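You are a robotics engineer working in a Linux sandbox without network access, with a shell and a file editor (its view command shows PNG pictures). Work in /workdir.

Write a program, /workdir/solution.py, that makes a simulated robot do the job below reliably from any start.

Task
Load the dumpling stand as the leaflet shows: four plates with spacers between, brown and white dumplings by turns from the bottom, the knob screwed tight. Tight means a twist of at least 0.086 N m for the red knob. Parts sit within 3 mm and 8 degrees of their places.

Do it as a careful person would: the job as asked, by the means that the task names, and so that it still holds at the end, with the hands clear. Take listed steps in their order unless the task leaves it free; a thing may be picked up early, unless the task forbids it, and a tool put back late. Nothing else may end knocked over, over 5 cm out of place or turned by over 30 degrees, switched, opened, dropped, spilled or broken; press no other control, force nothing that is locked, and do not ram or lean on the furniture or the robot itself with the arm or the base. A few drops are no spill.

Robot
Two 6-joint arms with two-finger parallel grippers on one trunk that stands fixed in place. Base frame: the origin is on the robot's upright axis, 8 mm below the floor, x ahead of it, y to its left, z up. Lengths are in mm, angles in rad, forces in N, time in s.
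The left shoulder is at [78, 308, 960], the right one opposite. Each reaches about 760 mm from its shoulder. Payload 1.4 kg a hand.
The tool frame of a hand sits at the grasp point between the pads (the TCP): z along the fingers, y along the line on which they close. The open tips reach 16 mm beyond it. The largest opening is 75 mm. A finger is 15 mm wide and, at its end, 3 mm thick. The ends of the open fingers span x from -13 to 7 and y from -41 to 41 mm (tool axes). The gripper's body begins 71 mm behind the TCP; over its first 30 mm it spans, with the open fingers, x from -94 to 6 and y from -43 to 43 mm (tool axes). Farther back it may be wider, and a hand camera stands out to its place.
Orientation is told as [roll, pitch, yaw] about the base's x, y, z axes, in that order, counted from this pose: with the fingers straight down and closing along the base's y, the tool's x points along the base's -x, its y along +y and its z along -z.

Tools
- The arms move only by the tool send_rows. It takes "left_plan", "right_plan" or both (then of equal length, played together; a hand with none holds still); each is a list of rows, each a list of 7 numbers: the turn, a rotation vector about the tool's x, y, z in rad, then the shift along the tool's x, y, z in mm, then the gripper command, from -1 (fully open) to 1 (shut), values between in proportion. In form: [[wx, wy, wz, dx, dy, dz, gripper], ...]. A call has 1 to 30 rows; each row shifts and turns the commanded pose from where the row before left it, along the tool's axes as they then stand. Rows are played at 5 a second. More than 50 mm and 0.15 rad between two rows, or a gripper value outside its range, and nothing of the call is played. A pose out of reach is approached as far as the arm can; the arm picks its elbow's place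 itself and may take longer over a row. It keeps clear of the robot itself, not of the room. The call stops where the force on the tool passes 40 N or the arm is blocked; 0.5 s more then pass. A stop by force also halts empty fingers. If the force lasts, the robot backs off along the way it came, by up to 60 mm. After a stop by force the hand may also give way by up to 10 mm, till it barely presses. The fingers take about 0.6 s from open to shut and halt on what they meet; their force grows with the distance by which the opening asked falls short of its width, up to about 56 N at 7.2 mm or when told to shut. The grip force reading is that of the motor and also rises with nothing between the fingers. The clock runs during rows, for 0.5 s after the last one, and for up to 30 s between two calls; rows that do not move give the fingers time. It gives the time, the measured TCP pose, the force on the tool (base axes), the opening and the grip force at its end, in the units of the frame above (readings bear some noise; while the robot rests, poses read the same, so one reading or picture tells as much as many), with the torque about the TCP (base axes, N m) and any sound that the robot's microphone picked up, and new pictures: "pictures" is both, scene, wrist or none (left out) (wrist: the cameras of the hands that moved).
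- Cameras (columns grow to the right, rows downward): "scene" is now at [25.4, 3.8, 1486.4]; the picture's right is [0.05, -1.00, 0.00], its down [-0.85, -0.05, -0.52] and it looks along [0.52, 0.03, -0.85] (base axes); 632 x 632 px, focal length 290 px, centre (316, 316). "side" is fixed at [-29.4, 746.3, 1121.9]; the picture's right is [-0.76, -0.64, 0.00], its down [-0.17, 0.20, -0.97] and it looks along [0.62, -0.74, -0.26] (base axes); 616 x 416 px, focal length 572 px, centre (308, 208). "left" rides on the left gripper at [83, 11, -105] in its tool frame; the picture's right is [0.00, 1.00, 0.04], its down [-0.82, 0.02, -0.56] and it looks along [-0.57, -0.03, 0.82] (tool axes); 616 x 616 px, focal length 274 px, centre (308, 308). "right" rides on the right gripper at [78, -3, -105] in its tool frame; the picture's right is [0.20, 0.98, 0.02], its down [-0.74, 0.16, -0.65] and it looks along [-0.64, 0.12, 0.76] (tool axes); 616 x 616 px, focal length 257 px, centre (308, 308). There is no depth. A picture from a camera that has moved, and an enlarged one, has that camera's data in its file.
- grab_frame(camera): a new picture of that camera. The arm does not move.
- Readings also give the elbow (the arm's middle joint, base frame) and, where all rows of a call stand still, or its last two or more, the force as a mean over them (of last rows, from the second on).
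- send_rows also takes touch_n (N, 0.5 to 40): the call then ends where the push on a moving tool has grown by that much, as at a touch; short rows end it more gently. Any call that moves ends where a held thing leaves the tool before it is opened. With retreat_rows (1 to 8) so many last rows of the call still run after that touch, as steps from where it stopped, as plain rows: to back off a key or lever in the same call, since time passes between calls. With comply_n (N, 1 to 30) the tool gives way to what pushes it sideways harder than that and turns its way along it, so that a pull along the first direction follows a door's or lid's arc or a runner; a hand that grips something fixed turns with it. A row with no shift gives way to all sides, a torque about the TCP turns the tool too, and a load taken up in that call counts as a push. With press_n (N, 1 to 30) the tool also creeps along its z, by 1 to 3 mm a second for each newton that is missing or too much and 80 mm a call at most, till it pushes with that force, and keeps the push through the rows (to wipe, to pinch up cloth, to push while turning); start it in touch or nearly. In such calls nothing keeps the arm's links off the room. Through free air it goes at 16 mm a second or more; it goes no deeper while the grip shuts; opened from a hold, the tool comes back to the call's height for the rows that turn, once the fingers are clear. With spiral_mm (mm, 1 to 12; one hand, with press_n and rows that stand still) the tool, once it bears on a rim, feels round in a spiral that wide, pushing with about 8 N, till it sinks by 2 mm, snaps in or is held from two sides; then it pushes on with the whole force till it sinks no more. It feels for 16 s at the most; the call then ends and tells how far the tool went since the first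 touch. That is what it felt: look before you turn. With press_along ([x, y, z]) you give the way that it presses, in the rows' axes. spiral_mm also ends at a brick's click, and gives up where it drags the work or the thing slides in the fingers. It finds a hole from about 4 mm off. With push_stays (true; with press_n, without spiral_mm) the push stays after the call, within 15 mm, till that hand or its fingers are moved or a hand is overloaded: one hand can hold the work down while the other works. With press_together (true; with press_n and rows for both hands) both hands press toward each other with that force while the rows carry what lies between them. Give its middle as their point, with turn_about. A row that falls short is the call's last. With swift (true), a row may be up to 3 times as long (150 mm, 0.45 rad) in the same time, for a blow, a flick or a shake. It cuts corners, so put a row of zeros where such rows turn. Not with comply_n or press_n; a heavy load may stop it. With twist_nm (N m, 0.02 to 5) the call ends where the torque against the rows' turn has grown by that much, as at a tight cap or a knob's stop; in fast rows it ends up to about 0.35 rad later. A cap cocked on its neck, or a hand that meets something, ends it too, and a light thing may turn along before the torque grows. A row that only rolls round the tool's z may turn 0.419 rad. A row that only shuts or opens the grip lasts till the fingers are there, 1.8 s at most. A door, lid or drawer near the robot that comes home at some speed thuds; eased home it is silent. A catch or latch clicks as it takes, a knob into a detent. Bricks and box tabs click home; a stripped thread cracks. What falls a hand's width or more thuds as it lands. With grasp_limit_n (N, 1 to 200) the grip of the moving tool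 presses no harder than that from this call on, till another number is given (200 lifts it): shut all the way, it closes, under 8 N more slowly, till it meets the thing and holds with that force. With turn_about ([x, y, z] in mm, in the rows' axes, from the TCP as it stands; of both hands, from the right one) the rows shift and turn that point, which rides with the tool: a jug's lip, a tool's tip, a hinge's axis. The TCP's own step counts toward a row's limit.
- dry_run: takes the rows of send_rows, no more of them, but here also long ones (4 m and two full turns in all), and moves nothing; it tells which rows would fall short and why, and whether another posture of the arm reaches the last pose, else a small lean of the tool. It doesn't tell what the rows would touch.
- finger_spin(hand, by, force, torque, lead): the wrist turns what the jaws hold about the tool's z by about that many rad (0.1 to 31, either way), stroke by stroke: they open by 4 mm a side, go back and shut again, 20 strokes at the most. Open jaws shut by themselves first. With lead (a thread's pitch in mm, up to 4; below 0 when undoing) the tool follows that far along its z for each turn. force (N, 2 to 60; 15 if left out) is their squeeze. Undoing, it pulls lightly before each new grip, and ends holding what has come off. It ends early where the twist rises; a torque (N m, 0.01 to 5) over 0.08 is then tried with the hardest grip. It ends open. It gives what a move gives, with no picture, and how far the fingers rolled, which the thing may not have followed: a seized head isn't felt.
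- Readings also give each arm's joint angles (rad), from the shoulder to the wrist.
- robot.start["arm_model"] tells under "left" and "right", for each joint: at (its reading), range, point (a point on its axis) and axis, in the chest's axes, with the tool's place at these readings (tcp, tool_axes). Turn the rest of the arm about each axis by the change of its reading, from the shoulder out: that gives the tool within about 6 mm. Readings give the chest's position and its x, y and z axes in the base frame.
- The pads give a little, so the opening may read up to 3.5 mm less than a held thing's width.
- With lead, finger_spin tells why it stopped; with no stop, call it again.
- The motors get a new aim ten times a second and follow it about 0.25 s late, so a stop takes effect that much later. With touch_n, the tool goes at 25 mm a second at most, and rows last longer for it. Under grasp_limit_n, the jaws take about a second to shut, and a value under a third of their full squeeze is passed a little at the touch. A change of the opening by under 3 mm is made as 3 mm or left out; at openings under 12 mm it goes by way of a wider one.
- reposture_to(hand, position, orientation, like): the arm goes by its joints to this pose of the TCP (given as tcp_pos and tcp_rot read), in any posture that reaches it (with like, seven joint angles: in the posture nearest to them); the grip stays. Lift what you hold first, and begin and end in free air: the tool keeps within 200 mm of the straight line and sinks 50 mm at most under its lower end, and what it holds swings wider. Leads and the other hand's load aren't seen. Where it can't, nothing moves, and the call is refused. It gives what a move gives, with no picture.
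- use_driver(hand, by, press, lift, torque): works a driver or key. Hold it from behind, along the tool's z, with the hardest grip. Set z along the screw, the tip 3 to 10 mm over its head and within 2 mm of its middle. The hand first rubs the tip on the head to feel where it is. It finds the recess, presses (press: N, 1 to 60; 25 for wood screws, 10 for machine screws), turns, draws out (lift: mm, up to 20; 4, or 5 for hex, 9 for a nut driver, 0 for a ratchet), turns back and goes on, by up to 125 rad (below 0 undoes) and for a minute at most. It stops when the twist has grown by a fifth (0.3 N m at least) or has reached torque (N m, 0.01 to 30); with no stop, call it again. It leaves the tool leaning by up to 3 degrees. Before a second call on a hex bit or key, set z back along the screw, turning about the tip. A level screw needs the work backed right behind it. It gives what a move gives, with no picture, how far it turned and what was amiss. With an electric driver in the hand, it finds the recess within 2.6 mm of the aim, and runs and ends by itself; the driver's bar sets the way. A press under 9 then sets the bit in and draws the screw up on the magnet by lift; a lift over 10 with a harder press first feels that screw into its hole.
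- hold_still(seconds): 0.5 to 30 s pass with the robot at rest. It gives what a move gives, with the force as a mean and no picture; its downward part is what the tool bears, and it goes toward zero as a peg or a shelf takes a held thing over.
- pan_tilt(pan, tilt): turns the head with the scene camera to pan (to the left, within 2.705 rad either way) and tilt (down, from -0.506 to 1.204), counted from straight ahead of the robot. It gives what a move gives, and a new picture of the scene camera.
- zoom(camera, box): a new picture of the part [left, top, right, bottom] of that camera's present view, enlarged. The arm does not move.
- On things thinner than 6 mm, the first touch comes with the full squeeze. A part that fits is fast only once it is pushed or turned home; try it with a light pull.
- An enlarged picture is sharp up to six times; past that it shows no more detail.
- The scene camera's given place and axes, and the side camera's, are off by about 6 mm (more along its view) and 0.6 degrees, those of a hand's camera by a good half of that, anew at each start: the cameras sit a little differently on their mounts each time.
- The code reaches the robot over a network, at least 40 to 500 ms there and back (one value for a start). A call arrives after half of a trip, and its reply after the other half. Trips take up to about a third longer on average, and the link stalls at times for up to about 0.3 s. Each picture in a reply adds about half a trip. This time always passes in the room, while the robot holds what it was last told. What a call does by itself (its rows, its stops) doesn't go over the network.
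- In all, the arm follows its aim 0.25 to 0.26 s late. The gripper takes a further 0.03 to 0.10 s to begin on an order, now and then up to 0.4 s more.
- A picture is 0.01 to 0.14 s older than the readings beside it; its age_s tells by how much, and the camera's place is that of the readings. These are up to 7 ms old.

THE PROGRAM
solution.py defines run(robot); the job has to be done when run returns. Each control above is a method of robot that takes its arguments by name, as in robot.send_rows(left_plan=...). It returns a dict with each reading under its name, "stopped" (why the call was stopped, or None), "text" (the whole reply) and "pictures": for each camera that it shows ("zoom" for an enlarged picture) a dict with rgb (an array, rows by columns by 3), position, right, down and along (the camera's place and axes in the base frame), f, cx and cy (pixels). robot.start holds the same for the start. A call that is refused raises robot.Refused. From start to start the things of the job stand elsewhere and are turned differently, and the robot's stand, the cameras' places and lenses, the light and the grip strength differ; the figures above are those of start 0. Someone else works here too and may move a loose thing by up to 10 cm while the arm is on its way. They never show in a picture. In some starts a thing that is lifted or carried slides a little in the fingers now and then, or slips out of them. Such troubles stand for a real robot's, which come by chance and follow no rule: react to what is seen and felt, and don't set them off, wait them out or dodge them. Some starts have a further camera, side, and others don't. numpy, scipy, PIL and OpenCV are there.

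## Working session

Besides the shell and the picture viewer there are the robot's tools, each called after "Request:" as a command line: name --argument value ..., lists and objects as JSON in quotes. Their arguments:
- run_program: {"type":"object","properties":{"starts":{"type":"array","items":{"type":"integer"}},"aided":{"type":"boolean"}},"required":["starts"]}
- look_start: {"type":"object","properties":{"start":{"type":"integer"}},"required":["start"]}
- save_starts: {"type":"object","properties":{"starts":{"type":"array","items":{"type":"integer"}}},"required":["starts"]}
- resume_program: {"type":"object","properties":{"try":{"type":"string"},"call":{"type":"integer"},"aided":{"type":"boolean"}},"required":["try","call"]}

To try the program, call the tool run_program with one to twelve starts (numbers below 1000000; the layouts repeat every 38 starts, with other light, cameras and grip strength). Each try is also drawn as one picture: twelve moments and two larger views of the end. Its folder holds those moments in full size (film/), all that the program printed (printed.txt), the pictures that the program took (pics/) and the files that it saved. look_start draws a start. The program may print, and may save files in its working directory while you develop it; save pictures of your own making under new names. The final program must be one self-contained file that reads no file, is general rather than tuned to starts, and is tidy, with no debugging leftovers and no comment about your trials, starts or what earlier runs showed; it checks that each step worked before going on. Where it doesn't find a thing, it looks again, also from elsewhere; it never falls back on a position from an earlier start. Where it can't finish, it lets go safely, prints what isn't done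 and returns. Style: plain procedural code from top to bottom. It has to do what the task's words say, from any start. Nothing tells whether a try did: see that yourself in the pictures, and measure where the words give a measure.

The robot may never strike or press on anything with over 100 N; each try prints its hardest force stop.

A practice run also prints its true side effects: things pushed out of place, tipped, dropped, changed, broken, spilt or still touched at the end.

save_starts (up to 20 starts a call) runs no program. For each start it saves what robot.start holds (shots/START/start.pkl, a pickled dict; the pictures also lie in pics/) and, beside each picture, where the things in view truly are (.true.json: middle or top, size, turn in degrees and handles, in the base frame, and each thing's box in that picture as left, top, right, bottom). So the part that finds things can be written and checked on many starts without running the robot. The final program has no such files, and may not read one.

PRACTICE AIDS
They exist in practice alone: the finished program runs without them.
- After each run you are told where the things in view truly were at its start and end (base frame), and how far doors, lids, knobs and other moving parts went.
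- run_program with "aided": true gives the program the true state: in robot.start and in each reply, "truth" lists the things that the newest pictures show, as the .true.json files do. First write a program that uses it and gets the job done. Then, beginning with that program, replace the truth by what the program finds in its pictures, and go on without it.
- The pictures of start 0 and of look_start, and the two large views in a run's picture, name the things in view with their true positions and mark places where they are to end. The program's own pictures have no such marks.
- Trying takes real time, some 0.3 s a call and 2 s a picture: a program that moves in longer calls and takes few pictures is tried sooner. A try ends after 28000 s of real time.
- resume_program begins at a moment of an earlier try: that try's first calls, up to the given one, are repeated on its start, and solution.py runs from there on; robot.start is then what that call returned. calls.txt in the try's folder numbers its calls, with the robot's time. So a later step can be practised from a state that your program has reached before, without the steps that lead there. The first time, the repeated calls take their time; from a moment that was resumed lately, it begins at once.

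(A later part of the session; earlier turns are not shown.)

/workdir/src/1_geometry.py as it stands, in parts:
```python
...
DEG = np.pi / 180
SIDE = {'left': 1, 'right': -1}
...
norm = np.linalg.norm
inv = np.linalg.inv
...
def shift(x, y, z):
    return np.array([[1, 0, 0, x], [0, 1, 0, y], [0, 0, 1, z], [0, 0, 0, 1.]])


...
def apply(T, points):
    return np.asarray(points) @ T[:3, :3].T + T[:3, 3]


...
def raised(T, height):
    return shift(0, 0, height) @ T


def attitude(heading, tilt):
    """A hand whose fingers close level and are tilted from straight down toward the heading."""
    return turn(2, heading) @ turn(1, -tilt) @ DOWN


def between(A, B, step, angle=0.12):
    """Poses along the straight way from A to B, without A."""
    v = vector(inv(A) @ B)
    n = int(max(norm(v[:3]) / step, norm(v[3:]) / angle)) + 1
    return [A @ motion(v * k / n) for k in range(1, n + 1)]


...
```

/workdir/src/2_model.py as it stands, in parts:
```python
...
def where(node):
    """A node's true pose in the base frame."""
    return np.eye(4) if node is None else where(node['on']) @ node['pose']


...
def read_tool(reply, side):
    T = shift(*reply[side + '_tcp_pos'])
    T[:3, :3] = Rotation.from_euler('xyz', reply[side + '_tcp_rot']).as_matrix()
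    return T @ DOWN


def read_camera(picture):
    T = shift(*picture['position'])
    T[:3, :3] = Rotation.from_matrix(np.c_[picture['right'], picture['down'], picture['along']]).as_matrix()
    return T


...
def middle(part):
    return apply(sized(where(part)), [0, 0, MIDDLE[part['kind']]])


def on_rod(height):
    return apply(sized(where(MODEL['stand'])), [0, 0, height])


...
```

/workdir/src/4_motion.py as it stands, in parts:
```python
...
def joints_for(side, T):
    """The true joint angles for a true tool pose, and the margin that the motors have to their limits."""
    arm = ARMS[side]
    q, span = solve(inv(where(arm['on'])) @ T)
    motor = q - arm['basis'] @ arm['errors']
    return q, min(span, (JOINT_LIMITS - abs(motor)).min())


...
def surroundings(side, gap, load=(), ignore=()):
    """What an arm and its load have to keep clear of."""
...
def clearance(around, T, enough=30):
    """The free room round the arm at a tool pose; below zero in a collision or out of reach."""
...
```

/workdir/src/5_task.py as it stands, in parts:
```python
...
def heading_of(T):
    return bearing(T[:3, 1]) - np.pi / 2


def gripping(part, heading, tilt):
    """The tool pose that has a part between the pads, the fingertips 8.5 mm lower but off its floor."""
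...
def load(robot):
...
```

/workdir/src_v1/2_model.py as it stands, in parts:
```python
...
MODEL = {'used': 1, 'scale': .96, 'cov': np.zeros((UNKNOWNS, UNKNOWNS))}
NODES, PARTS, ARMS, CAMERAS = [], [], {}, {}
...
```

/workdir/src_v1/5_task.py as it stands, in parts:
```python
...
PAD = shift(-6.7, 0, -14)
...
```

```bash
def doubt_stand(slack=2):
    """After a touch the stand may stand a little elsewhere, and its plates may have turned or tipped."""
    stand = MODEL['stand']
    T = where(stand)
    attach(stand, MODEL['board'], shift(*T[:2, 3], 0) @ turn(2, bearing(T[:3, 0])), [slack, slack, .7, .003, .003, .02])
    for plate in tiers():
        loosen(plate, np.array([.1, .1, .05, .01, .01, .02]) * (2.5 if plate is tiers()[-1] else 1))


def survey(robot):
    """Looks the table over with the arms aside, and finds every part that is not where it was."""
    stand = MODEL['stand']
    for side in SIDE:
        park(robot, side)
    look(robot, [])
    spots = [np.array([480, y, 750]) for y in (0, 330, -330)]
    pictures = [snap(robot, 'scene', spot, 540) for spot in spots]
    if LOADED and match(pictures[0], tiers()[-1])[0] < .55:
        doubt_stand(10)
        steps = range(-110, 111, 22)
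        seek(pictures[0], stand, [shift(x, y, 0) for x in steps for y in steps], [stand] + LOADED[-5:])
        find_turn(pictures[0], tiers()[-1], -np.pi, np.pi)
    for picture in pictures:
        study(picture)
    for part in parts(state='loose', seen=False):
        if not (part is stand and LOADED):
            part['state'] = 'missing'
    find_missing(pictures)
    for side, spot in (('right', spots[0]), ('left', spots[0]), ('left', spots[1]), ('right', spots[2])):
        if parts(state='missing') and not held(side):
            view(robot, side, spot, 350, 0, 10)
            picture = snap(robot, side, spot, 540)
            study(picture)
            find_missing([picture])
            park(robot, side)
    find_tray(pictures)
    if stand['state'] == 'missing':
        raise RuntimeError('the stand is nowhere to be seen')


def find_turn(picture, node, low, high):
    """Finds how far, between two angles, the stand or its top plate has turned."""
    loosen(node, [0, 0, 0, 0, 0, .06])
    moves = [turn(2, angle) for angle in np.linspace(low, high, int(abs(high - low) / (8 * DEG)) + 2)]
    seek(picture, node, moves, tiers()[-1:] + [part for part in LOADED if part['on'] is tiers()[-1]])


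def calibrate(robot):
    for side in SIDE:
        for offset, distance, swing, tilt in (((-40, 60, 0), 330, 0, 25), ((-60, 280, 0), 250, -30, 20),
                                              ((-40, -80, 0), 250, -25, 35), ((0, 120, 0), 230, 35, 40)):
            view(robot, side, on_rod(0) + np.multiply(offset, (1, SIDE[side], 1)), distance, swing, tilt)
            look(robot, [side])
        watch(robot, side)
        look(robot, [side])


# ---------------------------------------------------------------- choosing grips

PAD = shift(-1, 0, -10)
GRIP_HEIGHT = {'stand': 186, 'plate': 22, 'spacer': 16.5, 'dumpling': 18, 'knob': 34}
GRIP_WIDTH = {'stand': 8, 'plate': 18, 'spacer': 18, 'dumpling': 33, 'knob': 31}
GRIP_FORCE = {'stand': 200, 'plate': 40, 'spacer': 25, 'dumpling': 1.5, 'knob': 30}
TILTS = {'stand': (55, 70), 'plate': (45, 50, 55), 'spacer': (45, 50, 55), 'dumpling': (0, 30, 40, 45, 50, 55),
         'knob': (45, 52, 59)}
SWINGS = np.arange(-100, 101, 10) * DEG


def heading_of(T):
    return bearing(T[:3, 1]) - np.pi / 2


def gripping(part, heading, tilt):
    """The tool pose that has a part between the pads, the fingertips 8.5 mm lower but off its floor."""
    T = sized(where(part))
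    point = apply(T, [0, 0, GRIP_HEIGHT[part['kind']]])
    if lean_of(where(part)) > 25 * DEG and part['kind'] != 'knob':
        point = middle(part) + [0, 0, 3]
    return shift(*point) @ shift(0, 0, 6 * (np.cos(tilt) + abs(np.sin(tilt))) - 8.5) @ attitude(heading, tilt) @ PAD


def placing(kind, in_hand, point, heading, lean=0):
    """The tool pose that rests a held part on a point, upright or with a lean toward the heading."""
    T = turn(2, heading) @ turn(1, lean)
    if lean:
        corners = apply(sized(T), np.vstack([body['corners'] for body in SOLIDS[kind]]))
        T = shift(*-corners[:, :2].mean(0), -corners[:, 2].min()) @ T
    return shift(*point) @ T @ turn(2, -heading_of(inv(in_hand))) @ inv(in_hand)


def ease(around, poses):
    """How good a set of poses is: by free room, by distance from the joints' limits and by a straight wrist."""
    room = min(clearance(around, T, 10) for T in poses)
    margin = min(joints_for(around['side'], T)[1] for T in poses)
    swing = wrap(heading_of(poses[0]) - radial(around['side'], poses[0][:3, 3]))
    score = room + 3 * min(room - 3, 0) + 15 * min(margin, .35) - 2 * swing ** 2
    return score + RNG.normal(0, max(MODEL['troubles'] - 1, 0)) if room > 0 else -np.inf


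def best_heading(side, part, in_hand, target):
    """The score and the heading with which a part so held is best lowered onto a target."""
    kind, point = part['kind'], target['point']
    around = surroundings(side, GRIP_WIDTH[kind] * MODEL['scale'] + 7, ignore=[part] + tiers())
    options = []
    for heading in radial(side, point) + SWINGS:
        T = placing(kind, in_hand, point, heading, target.get('lean', 0))
        askew = wrap(bearing((T @ in_hand)[:3, 0]) - radial('right', point), 120 * DEG) * (kind == 'plate')
        options.append((ease(around, [T, raised(T, target['lift'])]) - 8 * abs(askew), heading))
    return max(options)


def best_grip(choices, targets):
    """The part, arm, heading, tilt and target that serve best, or None."""
    best, found = -np.inf, None
    for part, side in itertools.product(choices, SIDE):
        kind = part['kind']
        around = surroundings(side, GRIP_WIDTH[kind] * MODEL['scale'] + 12, ignore=[part] + tiers() * on_stand(part))
        tilts, headings = TILTS[kind], radial(side, middle(part)) + SWINGS
        if lean_of(where(part)) > 25 * DEG:
            tilts, headings = range(-55, 56, 10), bearing(where(part)[:3, 2]) + np.array([0, np.pi])
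        across = max(0, -SIDE[side] * (middle(part) - on_rod(0))[1] - 80) / 5
        for tilt in np.array(tilts) * DEG:
            picks = [(ease(around, [T, raised(T, 45)]) - across, heading, T)
                     for heading in headings for T in [gripping(part, heading, tilt)]]
            for first, heading, T in sorted(picks, key=lambda pick: -pick[0])[:8 if kind == 'plate' else 2]:
                for target in targets if first + 15.3 > best else []:
                    score = first + best_heading(side, part, inv(T) @ where(part), target)[0]
                    if score > best:
                        best, found = score, (part, side, heading, tilt, target)
    trace('plan', best, found)
    return found


def on_stand(part):
    return bool(norm((middle(part) - on_rod(0))[:2]) < RADIUS['plate'] and middle(part)[2] > on_rod(25)[2])


def room_at(point, but):
    """The distance from a point on the board to the nearest loose part, but one."""
    return min([norm(point[:2] - middle(part)[:2]) - RADIUS[part['kind']] - 15 * (part['kind'] == 'stand')
                for part in parts(state='loose') if part is not but] + [999])


def free_places(part):
    """The nearest places that this part, or one as large, has left free."""
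    homes = [apply(where(MODEL['board']), other['home']) for other in PARTS
             if 'home' in other and RADIUS[other['kind']] >= RADIUS[part['kind']]]
    homes = [home for home in homes if room_at(home, part) > .9 * RADIUS[part['kind']]]
    return sorted(homes, key=lambda home: norm(home - middle(part)) + abs(home[0] - 400))[:4]


# ---------------------------------------------------------------- picking and placing

def pick(robot, part, side, heading, tilt):
    arm, kind = ARMS[side], part['kind']
    width = GRIP_WIDTH[kind] * MODEL['scale']
    arm['grip'] = 1 - (width + 14) / 37.5
    travel(robot, side, raised(gripping(part, heading, tilt), 45))
    loosen(part, np.r_[2 * norm(where(part)[:2, :3], axis=0), 0, 0, .03])
    look(robot, [side])
    if not (part['seen'] or LOADED and kind == 'stand' and tiers()[-1]['seen']):
        raise RuntimeError(f'the {kind} is not where it was')
    glide(robot, side, raised(gripping(part, heading, tilt), 20))
    settle(robot, side, raised(gripping(part, heading, tilt), 18), 1.5, 4)
    glide(robot, side, raised(gripping(part, heading, tilt), 3), 4)
    look(robot, [side])
    settle(robot, side, gripping(part, heading, tilt), .9, .7)
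    gap = set_fingers(robot, side, 0, GRIP_FORCE[kind])
    trace('note', 'gap', gap, width)
    if not .7 * width < gap < width + 4:
        raise RuntimeError(f'the fingers did not get hold of the {kind}')
    in_hand = inv(where(arm)) @ where(part)
    in_hand = shift(0, -apply(sized(in_hand), [0, 0, GRIP_HEIGHT[kind]])[1], 0) @ in_hand
    attach(part, arm, in_hand, [1, 1, .7, .03, .03, .05]).update(state='held', side=side)
    glide(robot, side, raised(where(arm), 45))
    picture = snap(robot, side)
    if kind == 'plate':
        seek(picture, part, [turn(2, angle * DEG) for angle in range(-24, 25, 6)], [part])
    study(picture)


def let_go(robot, side, part, parent):
    """Opens the fingers a little and draws them off."""
    attach(part, parent, inv(where(parent)) @ where(part), [1.5, 1.5, 2, .04, .04, .05])['state'] = 'loose'
    set_fingers(robot, side, ARMS[side]['gap'] + 9)
    back_off(robot, side)


def back_off(robot, side):
    glide(robot, side, raised(where(ARMS[side]), 20) @ shift(0, 0, -40))


def sight(robot, side, part, point, width):
    """Measures a held part, which may have slid in the fingers, against the stand."""
    for slack in (1, 3, 6):
        loosen(part, slack * np.array([.7, .7, 1, .025, .025, .025]))
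        loosen(MODEL['stand'], [slack - 1, slack - 1, 0, 0, 0, 0])
        look(robot, [side, OTHER[side]], point, width)
        if part['seen'] and not part['doubts'] and any(base['seen'] for base in [MODEL['stand']] + tiers()[-1:]):
            return
    raise RuntimeError(f"the held {part['kind']} or the stand is not where it should be")


def set_down(robot, side, part, target):
    """Puts the held part down on the board."""
    heading = best_heading(side, part, part['pose'], target)[1]
    goal = placing(part['kind'], part['pose'], target['point'], heading, target.get('lean', 0))
    travel(robot, side, raised(goal, 35))
    loosen(part, [1, 1, 1, .03, .03, .03])
    look(robot, [side])
    goal = placing(part['kind'], part['pose'], target['point'], heading, target.get('lean', 0))
    glide(robot, side, raised(goal, 8), 4)
    settle(robot, side, raised(goal, 3), 3, 1)
    dip(robot, side, 4)
    let_go(robot, side, part, MODEL['board'])


def set_aside(robot, choices):
    """Stands a part up at a free place, or at least lays it there, for a better grip the next time."""
    for leans, part in itertools.product(((0,), (22, -22), (90, -90)), choices):
        allowed = part['kind'] == 'dumpling' or leans[0] == 0 or (leans[0] == 90 and part['kind'] != 'plate')
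        grip = allowed and best_grip([part], [{'point': point, 'lift': 35, 'lean': lean * DEG}
                                              for point in free_places(part) for lean in leans])
        if grip:
            pick(robot, *grip[:4])
            set_down(robot, grip[1], part, grip[4])
            survey(robot)
            return
    raise RuntimeError(f"no {choices[0]['kind']} can be reached")


def make_room(robot):
    """Moves the stand, as little as will do, if it is out of an arm's reach or hemmed in."""
    stand = MODEL['stand']

    def fits(point, spare):
        far = max(norm(point[:2] - where(arm['on'])[:2, 3]) for arm in ARMS.values())
        rim = norm(MODEL['tray'][:, :2] - point[:2], axis=1).min(initial=999)
        return far < 625 - spare and room_at(point, stand) > 58 + spare and (rim > 62 or not spare)

    if not fits(on_rod(0), 0):
        steps = sorted(itertools.product(range(-160, 21, 5), range(-120, 121, 5), [0]), key=norm)
        points = (on_rod(0) + step for step in steps if fits(on_rod(0) + step, 12))
        grip = best_grip([stand], [{'point': point, 'lift': 35} for point in itertools.islice(points, 1)])
        if grip:
            pick(robot, *grip[:4])
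            set_down(robot, grip[1], stand, grip[4])
            inspect(robot, 5)


def inspect(robot, slack=2):
    """Looks at the stand with both hands."""
    for side in sorted(SIDE, key=lambda side: norm(where(ARMS[side])[:2, 3] - on_rod(0)[:2])):
        watch(robot, side)
    doubt_stand(slack)
    look(robot, SIDE, on_rod(95), 260)


def fetch(robot, kind, colour, target):
    """Gets such a part into a hand so that it can go to the target. Gives the arm, the part and the heading."""
    for _ in range(5):
        for part in parts(state='held'):
            watch(robot, OTHER[part['side']])
            score, heading = best_heading(part['side'], part, part['pose'], target)
            if score > -np.inf:
                return part['side'], part, heading
            put_back(robot, part)
            survey(robot)
        choices = parts(kind=kind, colour=colour, state='loose')
        choices = [part for part in choices if on_stand(part)] or choices
        if not choices:
            raise RuntimeError(f'no further {colour} {kind} is to be seen')
        for side in SIDE:
            watch(robot, side)
        grip = best_grip(choices, [target])
        if grip:
            pick(robot, *grip[:4])
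        else:
            set_aside(robot, choices)
    raise RuntimeError(f'no {kind} can be brought to the stand')


def put_back(robot, part):
    targets = [{'point': point, 'lift': 35, 'lean': lean * DEG} for point in free_places(part) for lean in (0, 90, -90)]
    set_down(robot, part['side'], part, max(targets, key=lambda target: best_heading(
        part['side'], part, part['pose'], target)[0] - 30 * abs(target['lean'])))


# ---------------------------------------------------------------- loading the stand

def level(part):
    return apply(inv(sized(where(MODEL['stand']))), where(part)[:3, 3])[2]


def stack_height():
    return COLLAR_TOP + sum(HEIGHT[part['kind']] for part in LOADED if part['kind'] in ('plate', 'spacer'))


def start_on_rod(robot, side, part, heading):
    """Brings the held part's hole over the rod's tip, and feels that it goes on."""
    def goal(height):
        return placing(part['kind'], part['pose'], on_rod(ROD_TOP + height), heading)

    travel(robot, side, goal(22))
    sight(robot, side, part, on_rod(130), 280)
    for _ in range(5):
        settle(robot, side, goal(7), .9, 2)
        sight(robot, side, part, on_rod(ROD_TOP), 170)
        settle(robot, side, goal(2.5), .5, 1.5)
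        dip(robot, side, 17)
        trace('note', 'dip', level(part) - ROD_TOP, (where(part)[:3, 3] - on_rod(ROD_TOP))[:2])
        if level(part) < ROD_TOP - (5 if part['kind'] == 'knob' else 8):
            return
        dip(robot, side, -16)
        doubt_stand()
    raise RuntimeError(f"the {part['kind']} does not go onto the rod")


def thread(robot, kind, colour):
    """Lowers a plate or a spacer down the rod."""
    height = stack_height()
    side, part, heading = fetch(robot, kind, colour, {'point': on_rod(height), 'lift': ROD_TOP + 22 - height})
    start_on_rod(robot, side, part, heading)
    lowered = False
    try:
        for stage in np.linspace(level(part), height + 1, int((ROD_TOP - height) / 35) + 2)[1:]:
            glide(robot, side, placing(kind, part['pose'], on_rod(stage), heading), 3)
            if level(part) > stage + 12:
                break
        lowered = level(part) < height + 7
    except RuntimeError as trouble:
        print(trouble)
    trace('note', 'lowered', level(part) - height)
    let_go(robot, side, part, MODEL['stand'])
    seat = shift(0, 0, height * MODEL['scale']) @ turn(2, bearing(part['pose'][:3, 0]))
    attach(part, MODEL['stand'], seat, [.4, .4, 1, .015, .015, .08])
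    inspect(robot)
    trace('note', 'placed', part['seen'], vector(inv(seat) @ part['pose']))
    if not (part['seen'] or lowered and not part['doubts']):
        raise RuntimeError(f'the {kind} does not sit on the stand')
    return part


def well_point(plate, index):
    return apply(sized(where(plate)) @ WELLS[index], [0, 0, WELL_FLOOR])


def well_angle(plate, index):
    """Where a well lies round the rod, counted from the side that faces the right arm."""
    return wrap(bearing(well_point(plate, index) - where(plate)[:3, 3]) - radial('right', on_rod(0)) - np.pi)


def turn_plate(robot, plate, index, goal):
    """Turns the top plate with the right hand's shut fingertips in an empty well."""
    def pose(angle, height, tilt):
        toward = radial('right', on_rod(0))
        point = apply(shift(*where(plate)[:3, 3]) @ sized(turn(2, toward + angle)), [-WELL_RING, 0, WELL_FLOOR])
        return raised(shift(*point), height) @ attitude(toward + .45 * angle, tilt * DEG) @ shift(-6, 0, -15)

    angle = well_angle(plate, index)
    around = surroundings('right', 0, ignore=[plate])
    tilt = max((40, 45, 50, 55), key=lambda t: ease(around, [pose(a, 0, t) for a in np.linspace(angle, goal, 9)]))
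    ARMS['right']['grip'] = 1
    travel(robot, 'right', pose(angle, 40, tilt))
    look(robot, SIDE, middle(plate), 200)
    if not plate['seen']:
        raise RuntimeError('the top plate is not where it was')
    glide(robot, 'right', pose(angle, 5, tilt), 5)
    settle(robot, 'right', pose(angle, 2, tilt), 2, 1.2)
    for _ in range(6):
        left = np.clip(goal - well_angle(plate, index), -70 * DEG, 70 * DEG)
        trace('note', 'turn left', left / DEG, 'slip', (angle - well_angle(plate, index)) / DEG)
        if abs(left) < 2 * DEG or abs(angle - well_angle(plate, index)) > 25 * DEG:
            break
        arc = np.linspace(angle, angle + left, int(abs(left) / (4 * DEG)) + 3)
        follow(robot, 'right', [pose(a, 0, tilt) for a in np.r_[angle, angle, arc]], learn=0, push=.8)
        angle += left
        doubt_stand()
        picture = snap(robot, 'left', middle(plate), 200)
        find_turn(picture, plate, 0, left)
        study(picture)
    glide(robot, 'right', raised(where(ARMS['right']), 45))
    inspect(robot)


def present_well(robot, plate):
    """Turns an empty well into reach; before the last dumpling, in line with the wells below."""
    empty = [i for i in range(3) if not any(part['on'] is plate and part['well'] == i for part in LOADED)]
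    for _ in range(4):
        in_line = -60 * DEG + wrap(well_angle(tiers()[0], 0) + 60 * DEG, 120 * DEG) * (len(tiers()) > 1)
        goal, allowed = np.clip(in_line, -72 * DEG, -48 * DEG), 10 * DEG
        if len(empty) == 1:
            goal = min(in_line + 120 * DEG * (in_line < -45 * DEG), 75 * DEG)
            allowed = (3.5 if len(tiers()) > 1 else 10) * DEG
        index = min(empty, key=lambda i: abs(well_angle(plate, i) - .3 * goal))
        if abs(well_angle(plate, index) - goal) < allowed or any(map(on_stand, parts(state='loose'))):
            break
        turn_plate(robot, plate, index, goal)
    return index


def set_in(robot, kind, colour):
    """Sets a dumpling into a well of the top plate."""
    plate = tiers()[-1]
    index = plate['next'] = plate['next'] if parts(state='held') else present_well(robot, plate)
    side, part, heading = fetch(robot, kind, colour, {'point': well_point(plate, index), 'lift': 35})

    def goal(height):
        return placing(kind, part['pose'], well_point(plate, index) + [0, 0, height], heading)

    travel(robot, side, goal(35))
    sight(robot, side, part, well_point(plate, index), 200)
    glide(robot, side, goal(6), 4)
    sight(robot, side, part, well_point(plate, index), 200)
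    settle(robot, side, goal(1.8), .6, .9)
    let_go(robot, side, part, plate)
    part['pose'] = shift(*part['pose'][:2, 3], WELL_FLOOR)
    inspect(robot)
    miss = part['pose'][:2, 3] - MODEL['scale'] * WELLS[index][:2, 3]
    trace('note', 'placed', part['seen'], miss, part['pose'][2, 3], lean_of(part['pose']) / DEG)
    if not part['seen'] or norm(miss) > 2.2 + .1 * MODEL['troubles'] or lean_of(part['pose']) > 6 * DEG:
        raise RuntimeError('the dumpling does not sit in the middle of its well')
    part['well'] = index
    return part


def set_knob(robot, kind, colour):
    side, knob, heading = fetch(robot, kind, colour, {'point': on_rod(ROD_TOP - 8), 'lift': 30})
    start_on_rod(robot, side, knob, heading)
    let_go(robot, side, knob, MODEL['stand'])
    inspect(robot)
    trace('note', 'placed', knob['seen'], knob['pose'][:3, 3], level(knob), lean_of(knob['pose']) / DEG)
    if not knob['seen']:
        raise RuntimeError('the knob does not sit on the rod')
    return knob


def screw_down(robot, knob):
    pass


STEPS = [step for colour in ('brown', 'white', 'brown', 'white')
         for step in [(thread, 'plate', 'steel')] + [(set_in, 'dumpling', colour)] * 3 + [(thread, 'spacer', 'black')]]
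STEPS[-1] = (set_knob, 'knob', 'red')


def recover(robot):
    """Frees the hands after a mishap and looks where everything is."""
    for side, arm in ARMS.items():
        for part in held(side):
            if set_fingers(robot, side, 0, GRIP_FORCE[part['kind']]) < .6 * GRIP_WIDTH[part['kind']]:
                part['state'] = 'loose' if part is MODEL['stand'] else 'missing'
        if arm['grip'] == 1 and not held(side):
            set_fingers(robot, side, arm['gap'] + 9)
        if clearance(surroundings(side, arm['gap']), where(arm)) < 25:
            back_off(robot, side)
    if MODEL['stand']['state'] == 'held':
        put_back(robot, MODEL['stand'])
    doubt_stand()
    survey(robot)


def get_ready(robot):
    picture = take_readings(robot.pan_tilt(pan=0, tilt=1))['pictures']['scene']
    attach(CAMERAS['scene'], None, read_camera(picture), [5, 5, 8, .01, .01, .01])
    survey(robot)
    calibrate(robot)


def load(robot):
    while len(LOADED) < len(STEPS):
        action, kind, colour = STEPS[len(LOADED)]
        trace('step', len(LOADED), kind)
        try:
            if MODEL['troubles'] or any(part['doubts'] > 2 for part in parts(state='loose')):
                recover(robot)
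            if not parts(state='held'):
                make_room(robot)
            LOADED.append(action(robot, kind, colour))
            LOADED[-1]['state'] = 'placed'
            MODEL['troubles'] = 0
        except RuntimeError as trouble:
            trace('note', 'TROUBLE', trouble)
            MODEL['troubles'] += 1
            if MODEL['troubles'] > 6:
                raise
    trace('step', 20, 'screw')
    screw_down(robot, LOADED[-1])


def run(robot):
    build_model(robot.start)
    get_ready(robot)
    load(robot)
E
cat > src/9_dev.py <<'E'


import pickle, sys, os, traceback, time, copy
np.set_printoptions(precision=2, suppress=True, linewidth=250)
DEV = {'n': 0, 'fits': [], 'log': [], 'out': None, 't': 0, 'last': {}}
RESUME = None
def say(*a):
    if DEV['out'] is None: DEV['out'] = open('trace.txt', 'w')
    print(f"[{DEV['n']} {DEV['t']:.0f}s]", *[f'{x:.2f}' if isinstance(x, float) else x for x in a], file=DEV['out'], flush=True)
def nm(p): return (p['colour'] if p['kind'] == 'dumpling' else p['kind'])[:2] + str([i for i, x in enumerate(PARTS) if x is p][0])
def caller():
    f = sys._getframe(2); o = []
    while f and f.f_code.co_name not in ('run', 'load'): o.append(f.f_code.co_name); f = f.f_back
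    return '<'.join([n for n in o[1:] if n != 'look'][:2])
def state(): return (dict(MODEL, views={k: dict(v, rgb=np.zeros(v['rgb'].shape[:2] + (0,))) for k, v in MODEL['views'].items()}), NODES, PARTS, LOADED, ARMS, CAMERAS, DEV['n'])
def restore(fn):
    m, n, p, l, a, c, DEV['n'] = pickle.load(open(fn, 'rb')); MODEL.update(m); NODES[:] = n; PARTS[:] = p; LOADED[:] = l; ARMS.update(a); CAMERAS.update(c)
def trace(what, *a):
    if what == 'fit': DEV['fits'].append(a)
    elif what == 'look':
        pic = a[0]; name = [k for k, v in CAMERAS.items() if v is pic['camera']][0]; im = pic['rgb'].copy(); F = [t for t in DEV['fits'] if t[0] is pic]; DEV['fits'] = []
        for t in F:
            ok = t[3] >= .55 and t[4] <= 30
            for u in t[2][::2]: cv2.circle(im, tuple(int(v) for v in np.clip((u - .5) * 16, -1e5, 1e5)), 8, (0, 255, 255) if ok else (255, 0, 255), -1, cv2.LINE_AA, 4)
        k = 1 if name == 'scene' else -1
        cv2.imwrite(f"o{pic.get('n', 0):04d}.jpg", im[::k, ::k, ::-1], [1, 88])
        say('look', name, caller(), f"s={MODEL['scale']:.3f}", len(F), ' '.join(f"{nm(t[1])}{'*' * (t[1]['state'] == 'held')}:{t[3]:.2f}/{t[4]:.0f}" + ('(%.1f %.1f %.1f|%.1f %.1f)' % (*t[7][:3], norm(t[7][3:5]) / DEG, t[7][5] / DEG) if t[1]['state'] == 'held' or t[4] > 8 else '') for t in F if t[1]['state'] == 'held' or t[3] < .55 or t[4] > 8))
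    elif what == 'drive': say('  drive', a[0], a[1], a[2].astype(int), (a[3] * 1e3).round(1), 'F', DEV['last'].get(a[0] + '_ft_force'), 'gap', DEV['last'].get(a[0] + '_finger_gap'))
    elif what == 'settle': say(' settle', caller(), *a)
    elif what == 'plan': b = a[1]; say('PLAN', float(a[0]), *([nm(b[0]), middle(b[0]).round(), b[1], np.degrees(b[2:4]).round(), b[4]['point'].round(), b[4].get('lean', '')] if b else []))
    elif what == 'note': say('NOTE', *a)
    elif what == 'seek': DEV['fits'] = []; say('seek', nm(a[0]), np.array(a[1]) if len(a[1]) < 20 else (np.argmax(a[1]), np.sort(a[1])[-4:]))
    elif what == 'candidate':
        if a[2] and (DEV['n'] > 8 or a[0]['state'] != 'loose' or lean_of(a[0]['pose']) > .3): say('FOUND' if a[0]['state'] == 'loose' else 'cand', nm(a[0]), float(a[1]), middle(a[0]).round(), 'lean', lean_of(a[0]['pose']) / DEG, *[float(t[3]) for t in DEV['fits'][-1:]])
        DEV['fits'] = []
    elif what == 'step': say('STEP', *a, [(nm(p), p['doubts']) for p in known_parts() if p['doubts'] > 1]); pickle.dump(state(), open(f"c{DEV['n']:04d}.pkl", 'wb'))
class Proxy:
    def __init__(s, robot): s.r = robot; s.start = robot.start; s.Refused = robot.Refused; s.truth = {}; s.keep('start', {}, robot.start)
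    def keep(s, name, kw, r):
        for p in (r.get('pictures') or {}).values(): p['n'] = DEV['n']
        DEV['log'].append((name, kw, {k: ({c: {a: b for a, b in p.items() if a != 'rgb'} for c, p in v.items()} if k == 'pictures' else v) for k, v in r.items()}))
        if 'time_s' in r: DEV['t'] = r['time_s']; DEV['last'] = r
        extra = [l for l in r['text'].split('\n') if l and not l.startswith(('left_', 'right_', 'time_s', 'chest', 'head')) and 'times; it has' not in l and l != 'taken' and 'joints allow' not in l]
        if extra and name != 'start': say('TEXT', name, extra)
        for i, t in enumerate(r.get('truth') or []):
            v = (*t['centre'], t.get('tilt'), t.get('yaw')); old = s.truth.setdefault(t['name'], set())
            if v not in old and name != 'start' and (DEV['n'] > 30 or t['name'] == 'stand foot'): say('TRUTH', t['name'], v)
            old.add(v)
    def __getattr__(s, name):
        def call(**kw):
            r = getattr(s.r, name)(**kw); DEV['n'] += 1; s.keep(name, kw, r); return r
        return call
_run = run
def run(robot):
    try:
        if RESUME: restore(RESUME); load(Proxy(robot))
        else: _run(Proxy(robot))
    except BaseException: say(traceback.format_exc()); print(traceback.format_exc().splitlines()[-1])
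    finally: pickle.dump(DEV['log'], open('log.pkl', 'wb')); say('END', len(LOADED), 'cpu', time.process_time())
E
python3 - <<'E'
s=open('/workdir/fake.py').read()
a=s.index('_look=look')
s=s[:a]+'''_snap,_study,_seek,_match,_ft=snap,study,seek,match,find_tray
def snap(robot,name,point=None,width=0):
    if Z: return _snap(robot,name,point,width)
    DEV['pics']=DEV.get('pics',0)+1
def study(p):
    if p: return _study(p)
    for p in PARTS: p['seen']=True
def seek(p,node,moves,group):
    if node['state']=='placed': node['pose']=node['pose']@moves[-1]
def match(p,part): return _match(p,part) if p else (1,1,None)
def find_tray(p):
    if p[0]: _ft(p)
'''+s[s.index('t0=time.time()'):]
open('/workdir/fake.py','w').write(s)
E
export OMP_NUM_THREADS=1 OPENBLAS_NUM_THREADS=1; (for s in 0 6 13; do python3 fake.py $s; done) & (for s in 11 7 5; do python3 fake.py $s; done); wait; for s in 0 6 13 11 7 5; do echo == $s; grep -E "TROUBLE|Error|END|cand|FOUND|-inf|PLAN.* st" /tmp/fake$s/trace.txt | head -12| cut -c1-150; done
```

```text
0 calls 332 pics 220 sim 879 cpu 48
11 calls 332 pics 220 sim 878 cpu 55
7 calls 334 pics 221 sim 903 cpu 47
6 calls 371 pics 246 sim 1096 cpu 83
5 calls 336 pics 220 sim 887 cpu 55
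13 calls 356 pics 233 sim 983 cpu 59
== 0
[16 52s] PLAN 30.50 st4 [649. -34. 754.] left [-30.  70.] [589.  -9. 748.] 
[332 879s] END 20 cpu 47.53
== 6
[47 135s] NOTE TROUBLE the right arm finds no free way
[50 150s] PLAN -inf
[81 247s] NOTE TROUBLE the right arm finds no free way
[84 262s] PLAN -inf
[267 772s] NOTE TROUBLE the left arm finds no free way
[271 794s] NOTE TROUBLE the left arm finds no free way
[275 816s] NOTE TROUBLE the left arm finds no free way
[340 1003s] NOTE TROUBLE the right arm finds no free way
[371 1096s] END 20 cpu 82.04
== 13
[6 7s] FOUND kn17 0.47 [ 428. -118.  751.] lean 80.07 0.97
[16 51s] PLAN -inf
[35 99s] PLAN 30.50 st4 [ 581. -118.  742.] left [-39.  70.] [426.   2. 736.] 
[327 902s] PLAN -inf
[327 902s] PLAN -inf
[356 983s] END 20 cpu 58.97
== 11
[16 51s] PLAN 30.50 st4 [ 541. -104.  751.] left [-40.  55.] [526. -99. 746.] 
[332 878s] END 20 cpu 54.49
== 7
[78 218s] PLAN -inf
[334 903s] END 20 cpu 47.10
== 5
[6 8s] FOUND kn17 0.53 [359.  90. 766.] lean 80.03 1.00
[16 51s] PLAN 30.50 st4 [532. 138. 757.] left [-19.  55.] [512. 113. 752.] 
[336 887s] END 20 cpu 54.61
```

```bash
cd /workdir && export OMP_NUM_THREADS=1 OPENBLAS_NUM_THREADS=1; cat >> dev.py <<'E'
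def restore(fn):
    m, n, p, l, a, c, _ = pickle.load(open(fn, 'rb')); MODEL.update(m); NODES[:] = n; PARTS[:] = p; LOADED[:] = l; ARMS.update(a); CAMERAS.update(c)
def why(around,T):
    o=[]
    for k in range(len(around['bodies'])):
        o.append(round(float(clearance(dict(around,bodies=around['bodies'][k:k+1]),T)),1))
    q,m=joints_for(around['side'],T)
    return o,q.round(2),round(float(m),2)
E
grep -E "STEP|PLAN|TROUBLE" /tmp/fake6/trace.txt | cut -c1-120 | sed -n '1,16p;38,60p'; grep -E "STEP|PLAN" /tmp/fake13/trace.txt | tail -8;  grep -E "STEP|PLAN" /tmp/fake7/trace.txt | sed -n 9,13p; cat > t8.py <<'E'
from dev import *
restore('/tmp/fake13/c0016.pkl')
print(on_rod(0)); print([(p['kind'][:2],(middle(p)-on_rod(0))[:2].round()) for p in PARTS if norm(middle(p)-on_rod(0))<220])
E
python3 t8.py
```

```text
[16 53s] STEP 0 plate []
[16 53s] PLAN 24.18 pl3 [484. 226. 762.] left [-40.  55.] [424. -93. 766.] 
[35 103s] STEP 1 dumpling []
[35 103s] PLAN 29.93 br7 [ 412. -403.  768.] right [-16.  40.] [391. -74. 769.] 
[47 135s] NOTE TROUBLE the right arm finds no free way
[47 135s] STEP 1 dumpling []
[50 150s] PLAN -inf
[52 161s] PLAN 30.50 br7 [391. -74. 782.] left [-48.  45.] [391. -74. 769.] 
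[63 189s] STEP 2 dumpling []
[70 215s] PLAN 29.93 br9 [ 397. -482.  769.] right [-28.  45.] [392. -74. 769.] 
[81 247s] NOTE TROUBLE the right arm finds no free way
[81 247s] STEP 2 dumpling []
[84 262s] PLAN -inf
[86 273s] PLAN 30.50 br9 [391. -74. 782.] left [-48.  45.] [392. -74. 769.] 
[97 300s] STEP 3 dumpling []
[97 300s] PLAN 30.18 br8 [ 342. -466.  768.] right [-51.  45.] [ 424. -131.  769.] 
[267 772s] PLAN 18.72 sp18 [ 327. -107.  762.] left [-67.  55.] [424. -93. 876.] 
[267 772s] NOTE TROUBLE the left arm finds no free way
[267 772s] STEP 14 spacer []
[271 794s] PLAN 18.72 sp18 [ 327. -107.  762.] left [-67.  55.] [424. -93. 876.] 
[271 794s] NOTE TROUBLE the left arm finds no free way
[271 794s] STEP 14 spacer []
[275 816s] PLAN 19.74 sp18 [ 327. -107.  762.] left [-67.  55.] [424. -93. 876.] 
[275 816s] NOTE TROUBLE the left arm finds no free way
[275 816s] STEP 14 spacer []
[279 839s] PLAN 24.55 sp18 [ 327. -107.  762.] left [-57.  55.] [424. -93. 876.] 
[294 877s] STEP 15 plate []
[294 877s] PLAN 25.20 pl2 [334. 239. 762.] left [-62.  45.] [424. -93. 897.] 
[309 914s] STEP 16 dumpling []
[309 914s] PLAN 28.92 wh15 [ 336. -264.  769.] right [47. 40.] [394. -70. 900.] 
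[321 948s] STEP 17 dumpling []
[328 970s] PLAN 28.89 wh16 [ 495. -249.  768.] right [-3. 50.] [392. -74. 900.] 
[340 1003s] STEP 18 dumpling []
[340 1003s] PLAN 28.84 wh12 [ 330. -326.  769.] right [-55.  50.] [ 424. -131.  900.] 
[340 1003s] NOTE TROUBLE the right arm finds no free way
[340 1003s] STEP 18 dumpling []
[344 1025s] PLAN 28.84 wh12 [ 330. -326.  769.] right [-55.  50.] [ 424. -131.  900.] 
[358 1065s] STEP 19 knob []
[358 1065s] PLAN 29.94 kn17 [ 270. -117.  773.] left [-93.  45.] [424. -93. 929.] 
[315 870s] STEP 18 dumpling []
[315 870s] PLAN 30.44 wh11 [ 594. -254.  754.] right [ 5. 45.] [429. -34. 889.] 
[327 902s] STEP 19 knob []
[327 902s] PLAN -inf
[327 902s] PLAN -inf
[327 902s] PLAN 27.34 kn17 [ 428. -118.  751.] right [73. 35.] [ 471. -243.  740.] 1.57
[343 952s] PLAN 30.08 kn17 [ 466. -244.  755.] right [ 8. -5.] [422.   5. 919.] 
[356 983s] STEP 20 screw []
[78 218s] STEP 4 spacer []
[78 218s] PLAN -inf
[78 218s] PLAN 27.44 sp18 [437.  84. 760.] left [-30.  50.] [ 428. -231.  754.] 0.00
[94 271s] PLAN 15.94 sp18 [ 426. -228.  763.] right [11. 55.] [594. -19. 787.] 
[112 316s] STEP 5 plate []
[ 580.87 -118.08  736.28]
[('pl', array([ 64., 196.])), ('st', array([-0.,  0.])), ('du', array([  13., -136.])), ('du', array([  -3., -194.])), ('du', array([ -42., -135.])), ('du', array([-109., -125.])), ('du', array([ -69., -194.])), ('kn', array([-153.,   -0.])), ('sp', array([-100.,   38.])), ('sp', array([-114.,  -22.])), ('sp', array([-93.,  70.]))]
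```

```bash
cd /workdir && export OMP_NUM_THREADS=1 OPENBLAS_NUM_THREADS=1; cat > t8.py <<'E'
from dev import *
for s in range(20):
    r=pickle.load(open(f'shots/{s}/start.pkl','rb')); o=[]
    for side in SIDE:
        m=inv(read_tool(r,side))@read_camera(r['pictures'][side])
        c=apply(m,list(itertools.product((-12,12),(-12,12),(-26,-1))))
        o+=[m[:3,3].round(),[round(float(apply(shift(0,0,20.5)@attitude(0,t*DEG)@PAD,c)[:,2].min()),1) for t in (53,55)]]
    print(s,*o)
restore('/tmp/fake6/c0267.pkl'); p=PARTS[18]
ar=surroundings('left',31); T=raised(gripping(p,-67*DEG,55*DEG),45); print(why(ar,T)); print(why(ar,where(ARMS['left'])), where(ARMS['left'])[:3,3])
for P in between(T,where(ARMS['left']),20): print(P[:3,3],why(ar,P))
restore('/tmp/fake6/c0047.pkl'); print(where(ARMS['right'])[:3,3],heading_of(where(ARMS['right']))/DEG, why(surroundings('right',75),where(ARMS['right'])))
E
python3 t8.py
```

```text
0 [  82.   10. -105.] [12.7, 7.7] [  79.   -3. -104.] [11.8, 6.1]
1 [  81.    5. -110.] [13.5, 7.6] [  78.   -7. -104.] [14.3, 9.0]
2 [  82.   11. -107.] [12.7, 6.8] [  85.   -4. -110.] [13.5, 8.3]
3 [  86.    7. -111.] [10.6, 4.6] [  81.   -3. -107.] [14.2, 8.3]
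4 [  87.    8. -108.] [8.1, 2.1] [  81.  -10. -108.] [15.2, 10.1]
5 [  78.    2. -107.] [16.5, 11.6] [  85.  -13. -107.] [11.0, 5.1]
6 [  81.   -0. -106.] [13.5, 7.7] [  79.   -3. -105.] [13.2, 7.4]
7 [  84.    1. -105.] [9.8, 3.9] [  84.   -9. -104.] [9.4, 3.7]
8 [  86.    5. -111.] [12.6, 6.5] [  86.   -8. -109.] [12.5, 7.3]
9 [  82.   10. -110.] [14.3, 8.3] [  85.   -6. -103.] [8.0, 2.2]
10 [  82.    6. -109.] [14.9, 9.0] [  86.   -7. -109.] [11.9, 6.7]
11 [  85.    1. -110.] [11.1, 5.1] [  78.   -9. -106.] [13.9, 8.1]
12 [  79.    5. -105.] [13.7, 8.8] [  85.  -12. -107.] [10.8, 5.5]
13 [  82.    1. -106.] [13.6, 8.6] [  79.  -10. -104.] [14.2, 8.8]
14 [  86.    3. -107.] [10.7, 5.4] [  80.  -14. -105.] [12.2, 6.5]
15 [  84.   11. -108.] [12.0, 6.5] [  88.  -15. -108.] [8.5, 2.5]
16 [  82.   11. -107.] [10.5, 4.7] [  79.  -11. -105.] [14.2, 8.5]
17 [  81.    6. -106.] [11.4, 5.5] [  88.  -10. -107.] [6.0, 0.1]
18 [  88.    6. -108.] [8.6, 3.4] [  81.   -6. -108.] [14.2, 8.8]
19 [  82.    6. -106.] [13.7, 8.7] [  78.  -11. -106.] [16.4, 11.1]
([6.0, 20.7, 24.5, 30.0, 30.0, 30.0, 30.0, 30.0], array([-0.93,  0.52,  2.18, -0.51, -0.19,  0.14]), 0.77)
([30.0, 30.0, 30.0, 30.0, 30.0, 30.0, 30.0, 30.0], array([-0.44,  0.12,  1.68,  0.84, -0.55,  0.76]), 0.71) [ 385.23   79.94 1008.28]
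[328.25 -86.93 831.97] ([3.1, 30.0, 30.0, 30.0, 30.0, 30.0, 30.0, 30.0], array([-0.9 ,  0.46,  2.19, -0.43, -0.23,  0.17]), 0.8)
[332.64 -74.09 845.53] ([1.8, 29.3, 30.0, 30.0, 30.0, 30.0, 30.0, 30.0], array([-0.87,  0.4 ,  2.19, -0.35, -0.26,  0.2 ]), 0.84)
[337.02 -61.26 859.09] ([2.2, 26.7, 30.0, 30.0, 30.0, 30.0, 30.0, 30.0], array([-0.83,  0.34,  2.18, -0.26, -0.29,  0.24]), 0.87)
[341.4  -48.42 872.65] ([5.0, 23.4, 30.0, 30.0, 30.0, 30.0, 30.0, 30.0], array([-0.8 ,  0.29,  2.17, -0.17, -0.32,  0.28]), 0.88)
[345.78 -35.58 886.22] ([14.8, 26.7, 30.0, 30.0, 30.0, 30.0, 30.0, 30.0], array([-0.76,  0.25,  2.15, -0.08, -0.35,  0.32]), 0.9)
[350.17 -22.75 899.78] ([28.0, 30.0, 30.0, 30.0, 30.0, 30.0, 30.0, 30.0], array([-0.73,  0.21,  2.12,  0.02, -0.38,  0.36]), 0.93)
[354.55  -9.91 913.34] ([30.0, 30.0, 30.0, 30.0, 30.0, 30.0, 30.0, 30.0], array([-0.69,  0.17,  2.09,  0.11, -0.41,  0.4 ]), 0.96)
[358.93   2.92 926.9 ] ([30.0, 30.0, 30.0, 30.0, 30.0, 30.0, 30.0, 30.0], array([-0.66,  0.14,  2.05,  0.21, -0.43,  0.45]), 1.0)
[363.31  15.76 940.47] ([30.0, 30.0, 30.0, 30.0, 30.0, 30.0, 30.0, 30.0], array([-0.62,  0.12,  2.  ,  0.31, -0.46,  0.5 ]), 1.05)
[367.7   28.6  954.03] ([30.0, 30.0, 30.0, 30.0, 30.0, 30.0, 30.0, 30.0], array([-0.58,  0.11,  1.95,  0.42, -0.48,  0.55]), 1.05)
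[372.08  41.43 967.59] ([30.0, 30.0, 30.0, 30.0, 30.0, 30.0, 30.0, 30.0], array([-0.55,  0.1 ,  1.89,  0.52, -0.5 ,  0.6 ]), 1.02)
[376.46  54.27 981.15] ([30.0, 30.0, 30.0, 30.0, 30.0, 30.0, 30.0, 30.0], array([-0.51,  0.1 ,  1.83,  0.63, -0.52,  0.65]), 0.92)
[380.84  67.1  994.72] ([30.0, 30.0, 30.0, 30.0, 30.0, 30.0, 30.0, 30.0], array([-0.47,  0.11,  1.76,  0.73, -0.54,  0.71]), 0.81)
[ 385.23   79.94 1008.28] ([30.0, 30.0, 30.0, 30.0, 30.0, 30.0, 30.0, 30.0], array([-0.44,  0.12,  1.68,  0.84, -0.55,  0.76]), 0.71)
[357.18 -75.75 844.34] 4.312537742564654 ([30.0, 30.0, 30.0, 30.0, -1.4, -11.0, 30.0, 30.0], array([ 0.8 ,  0.2 ,  2.32,  0.  , -0.5 ,  0.56]), 0.73)
```

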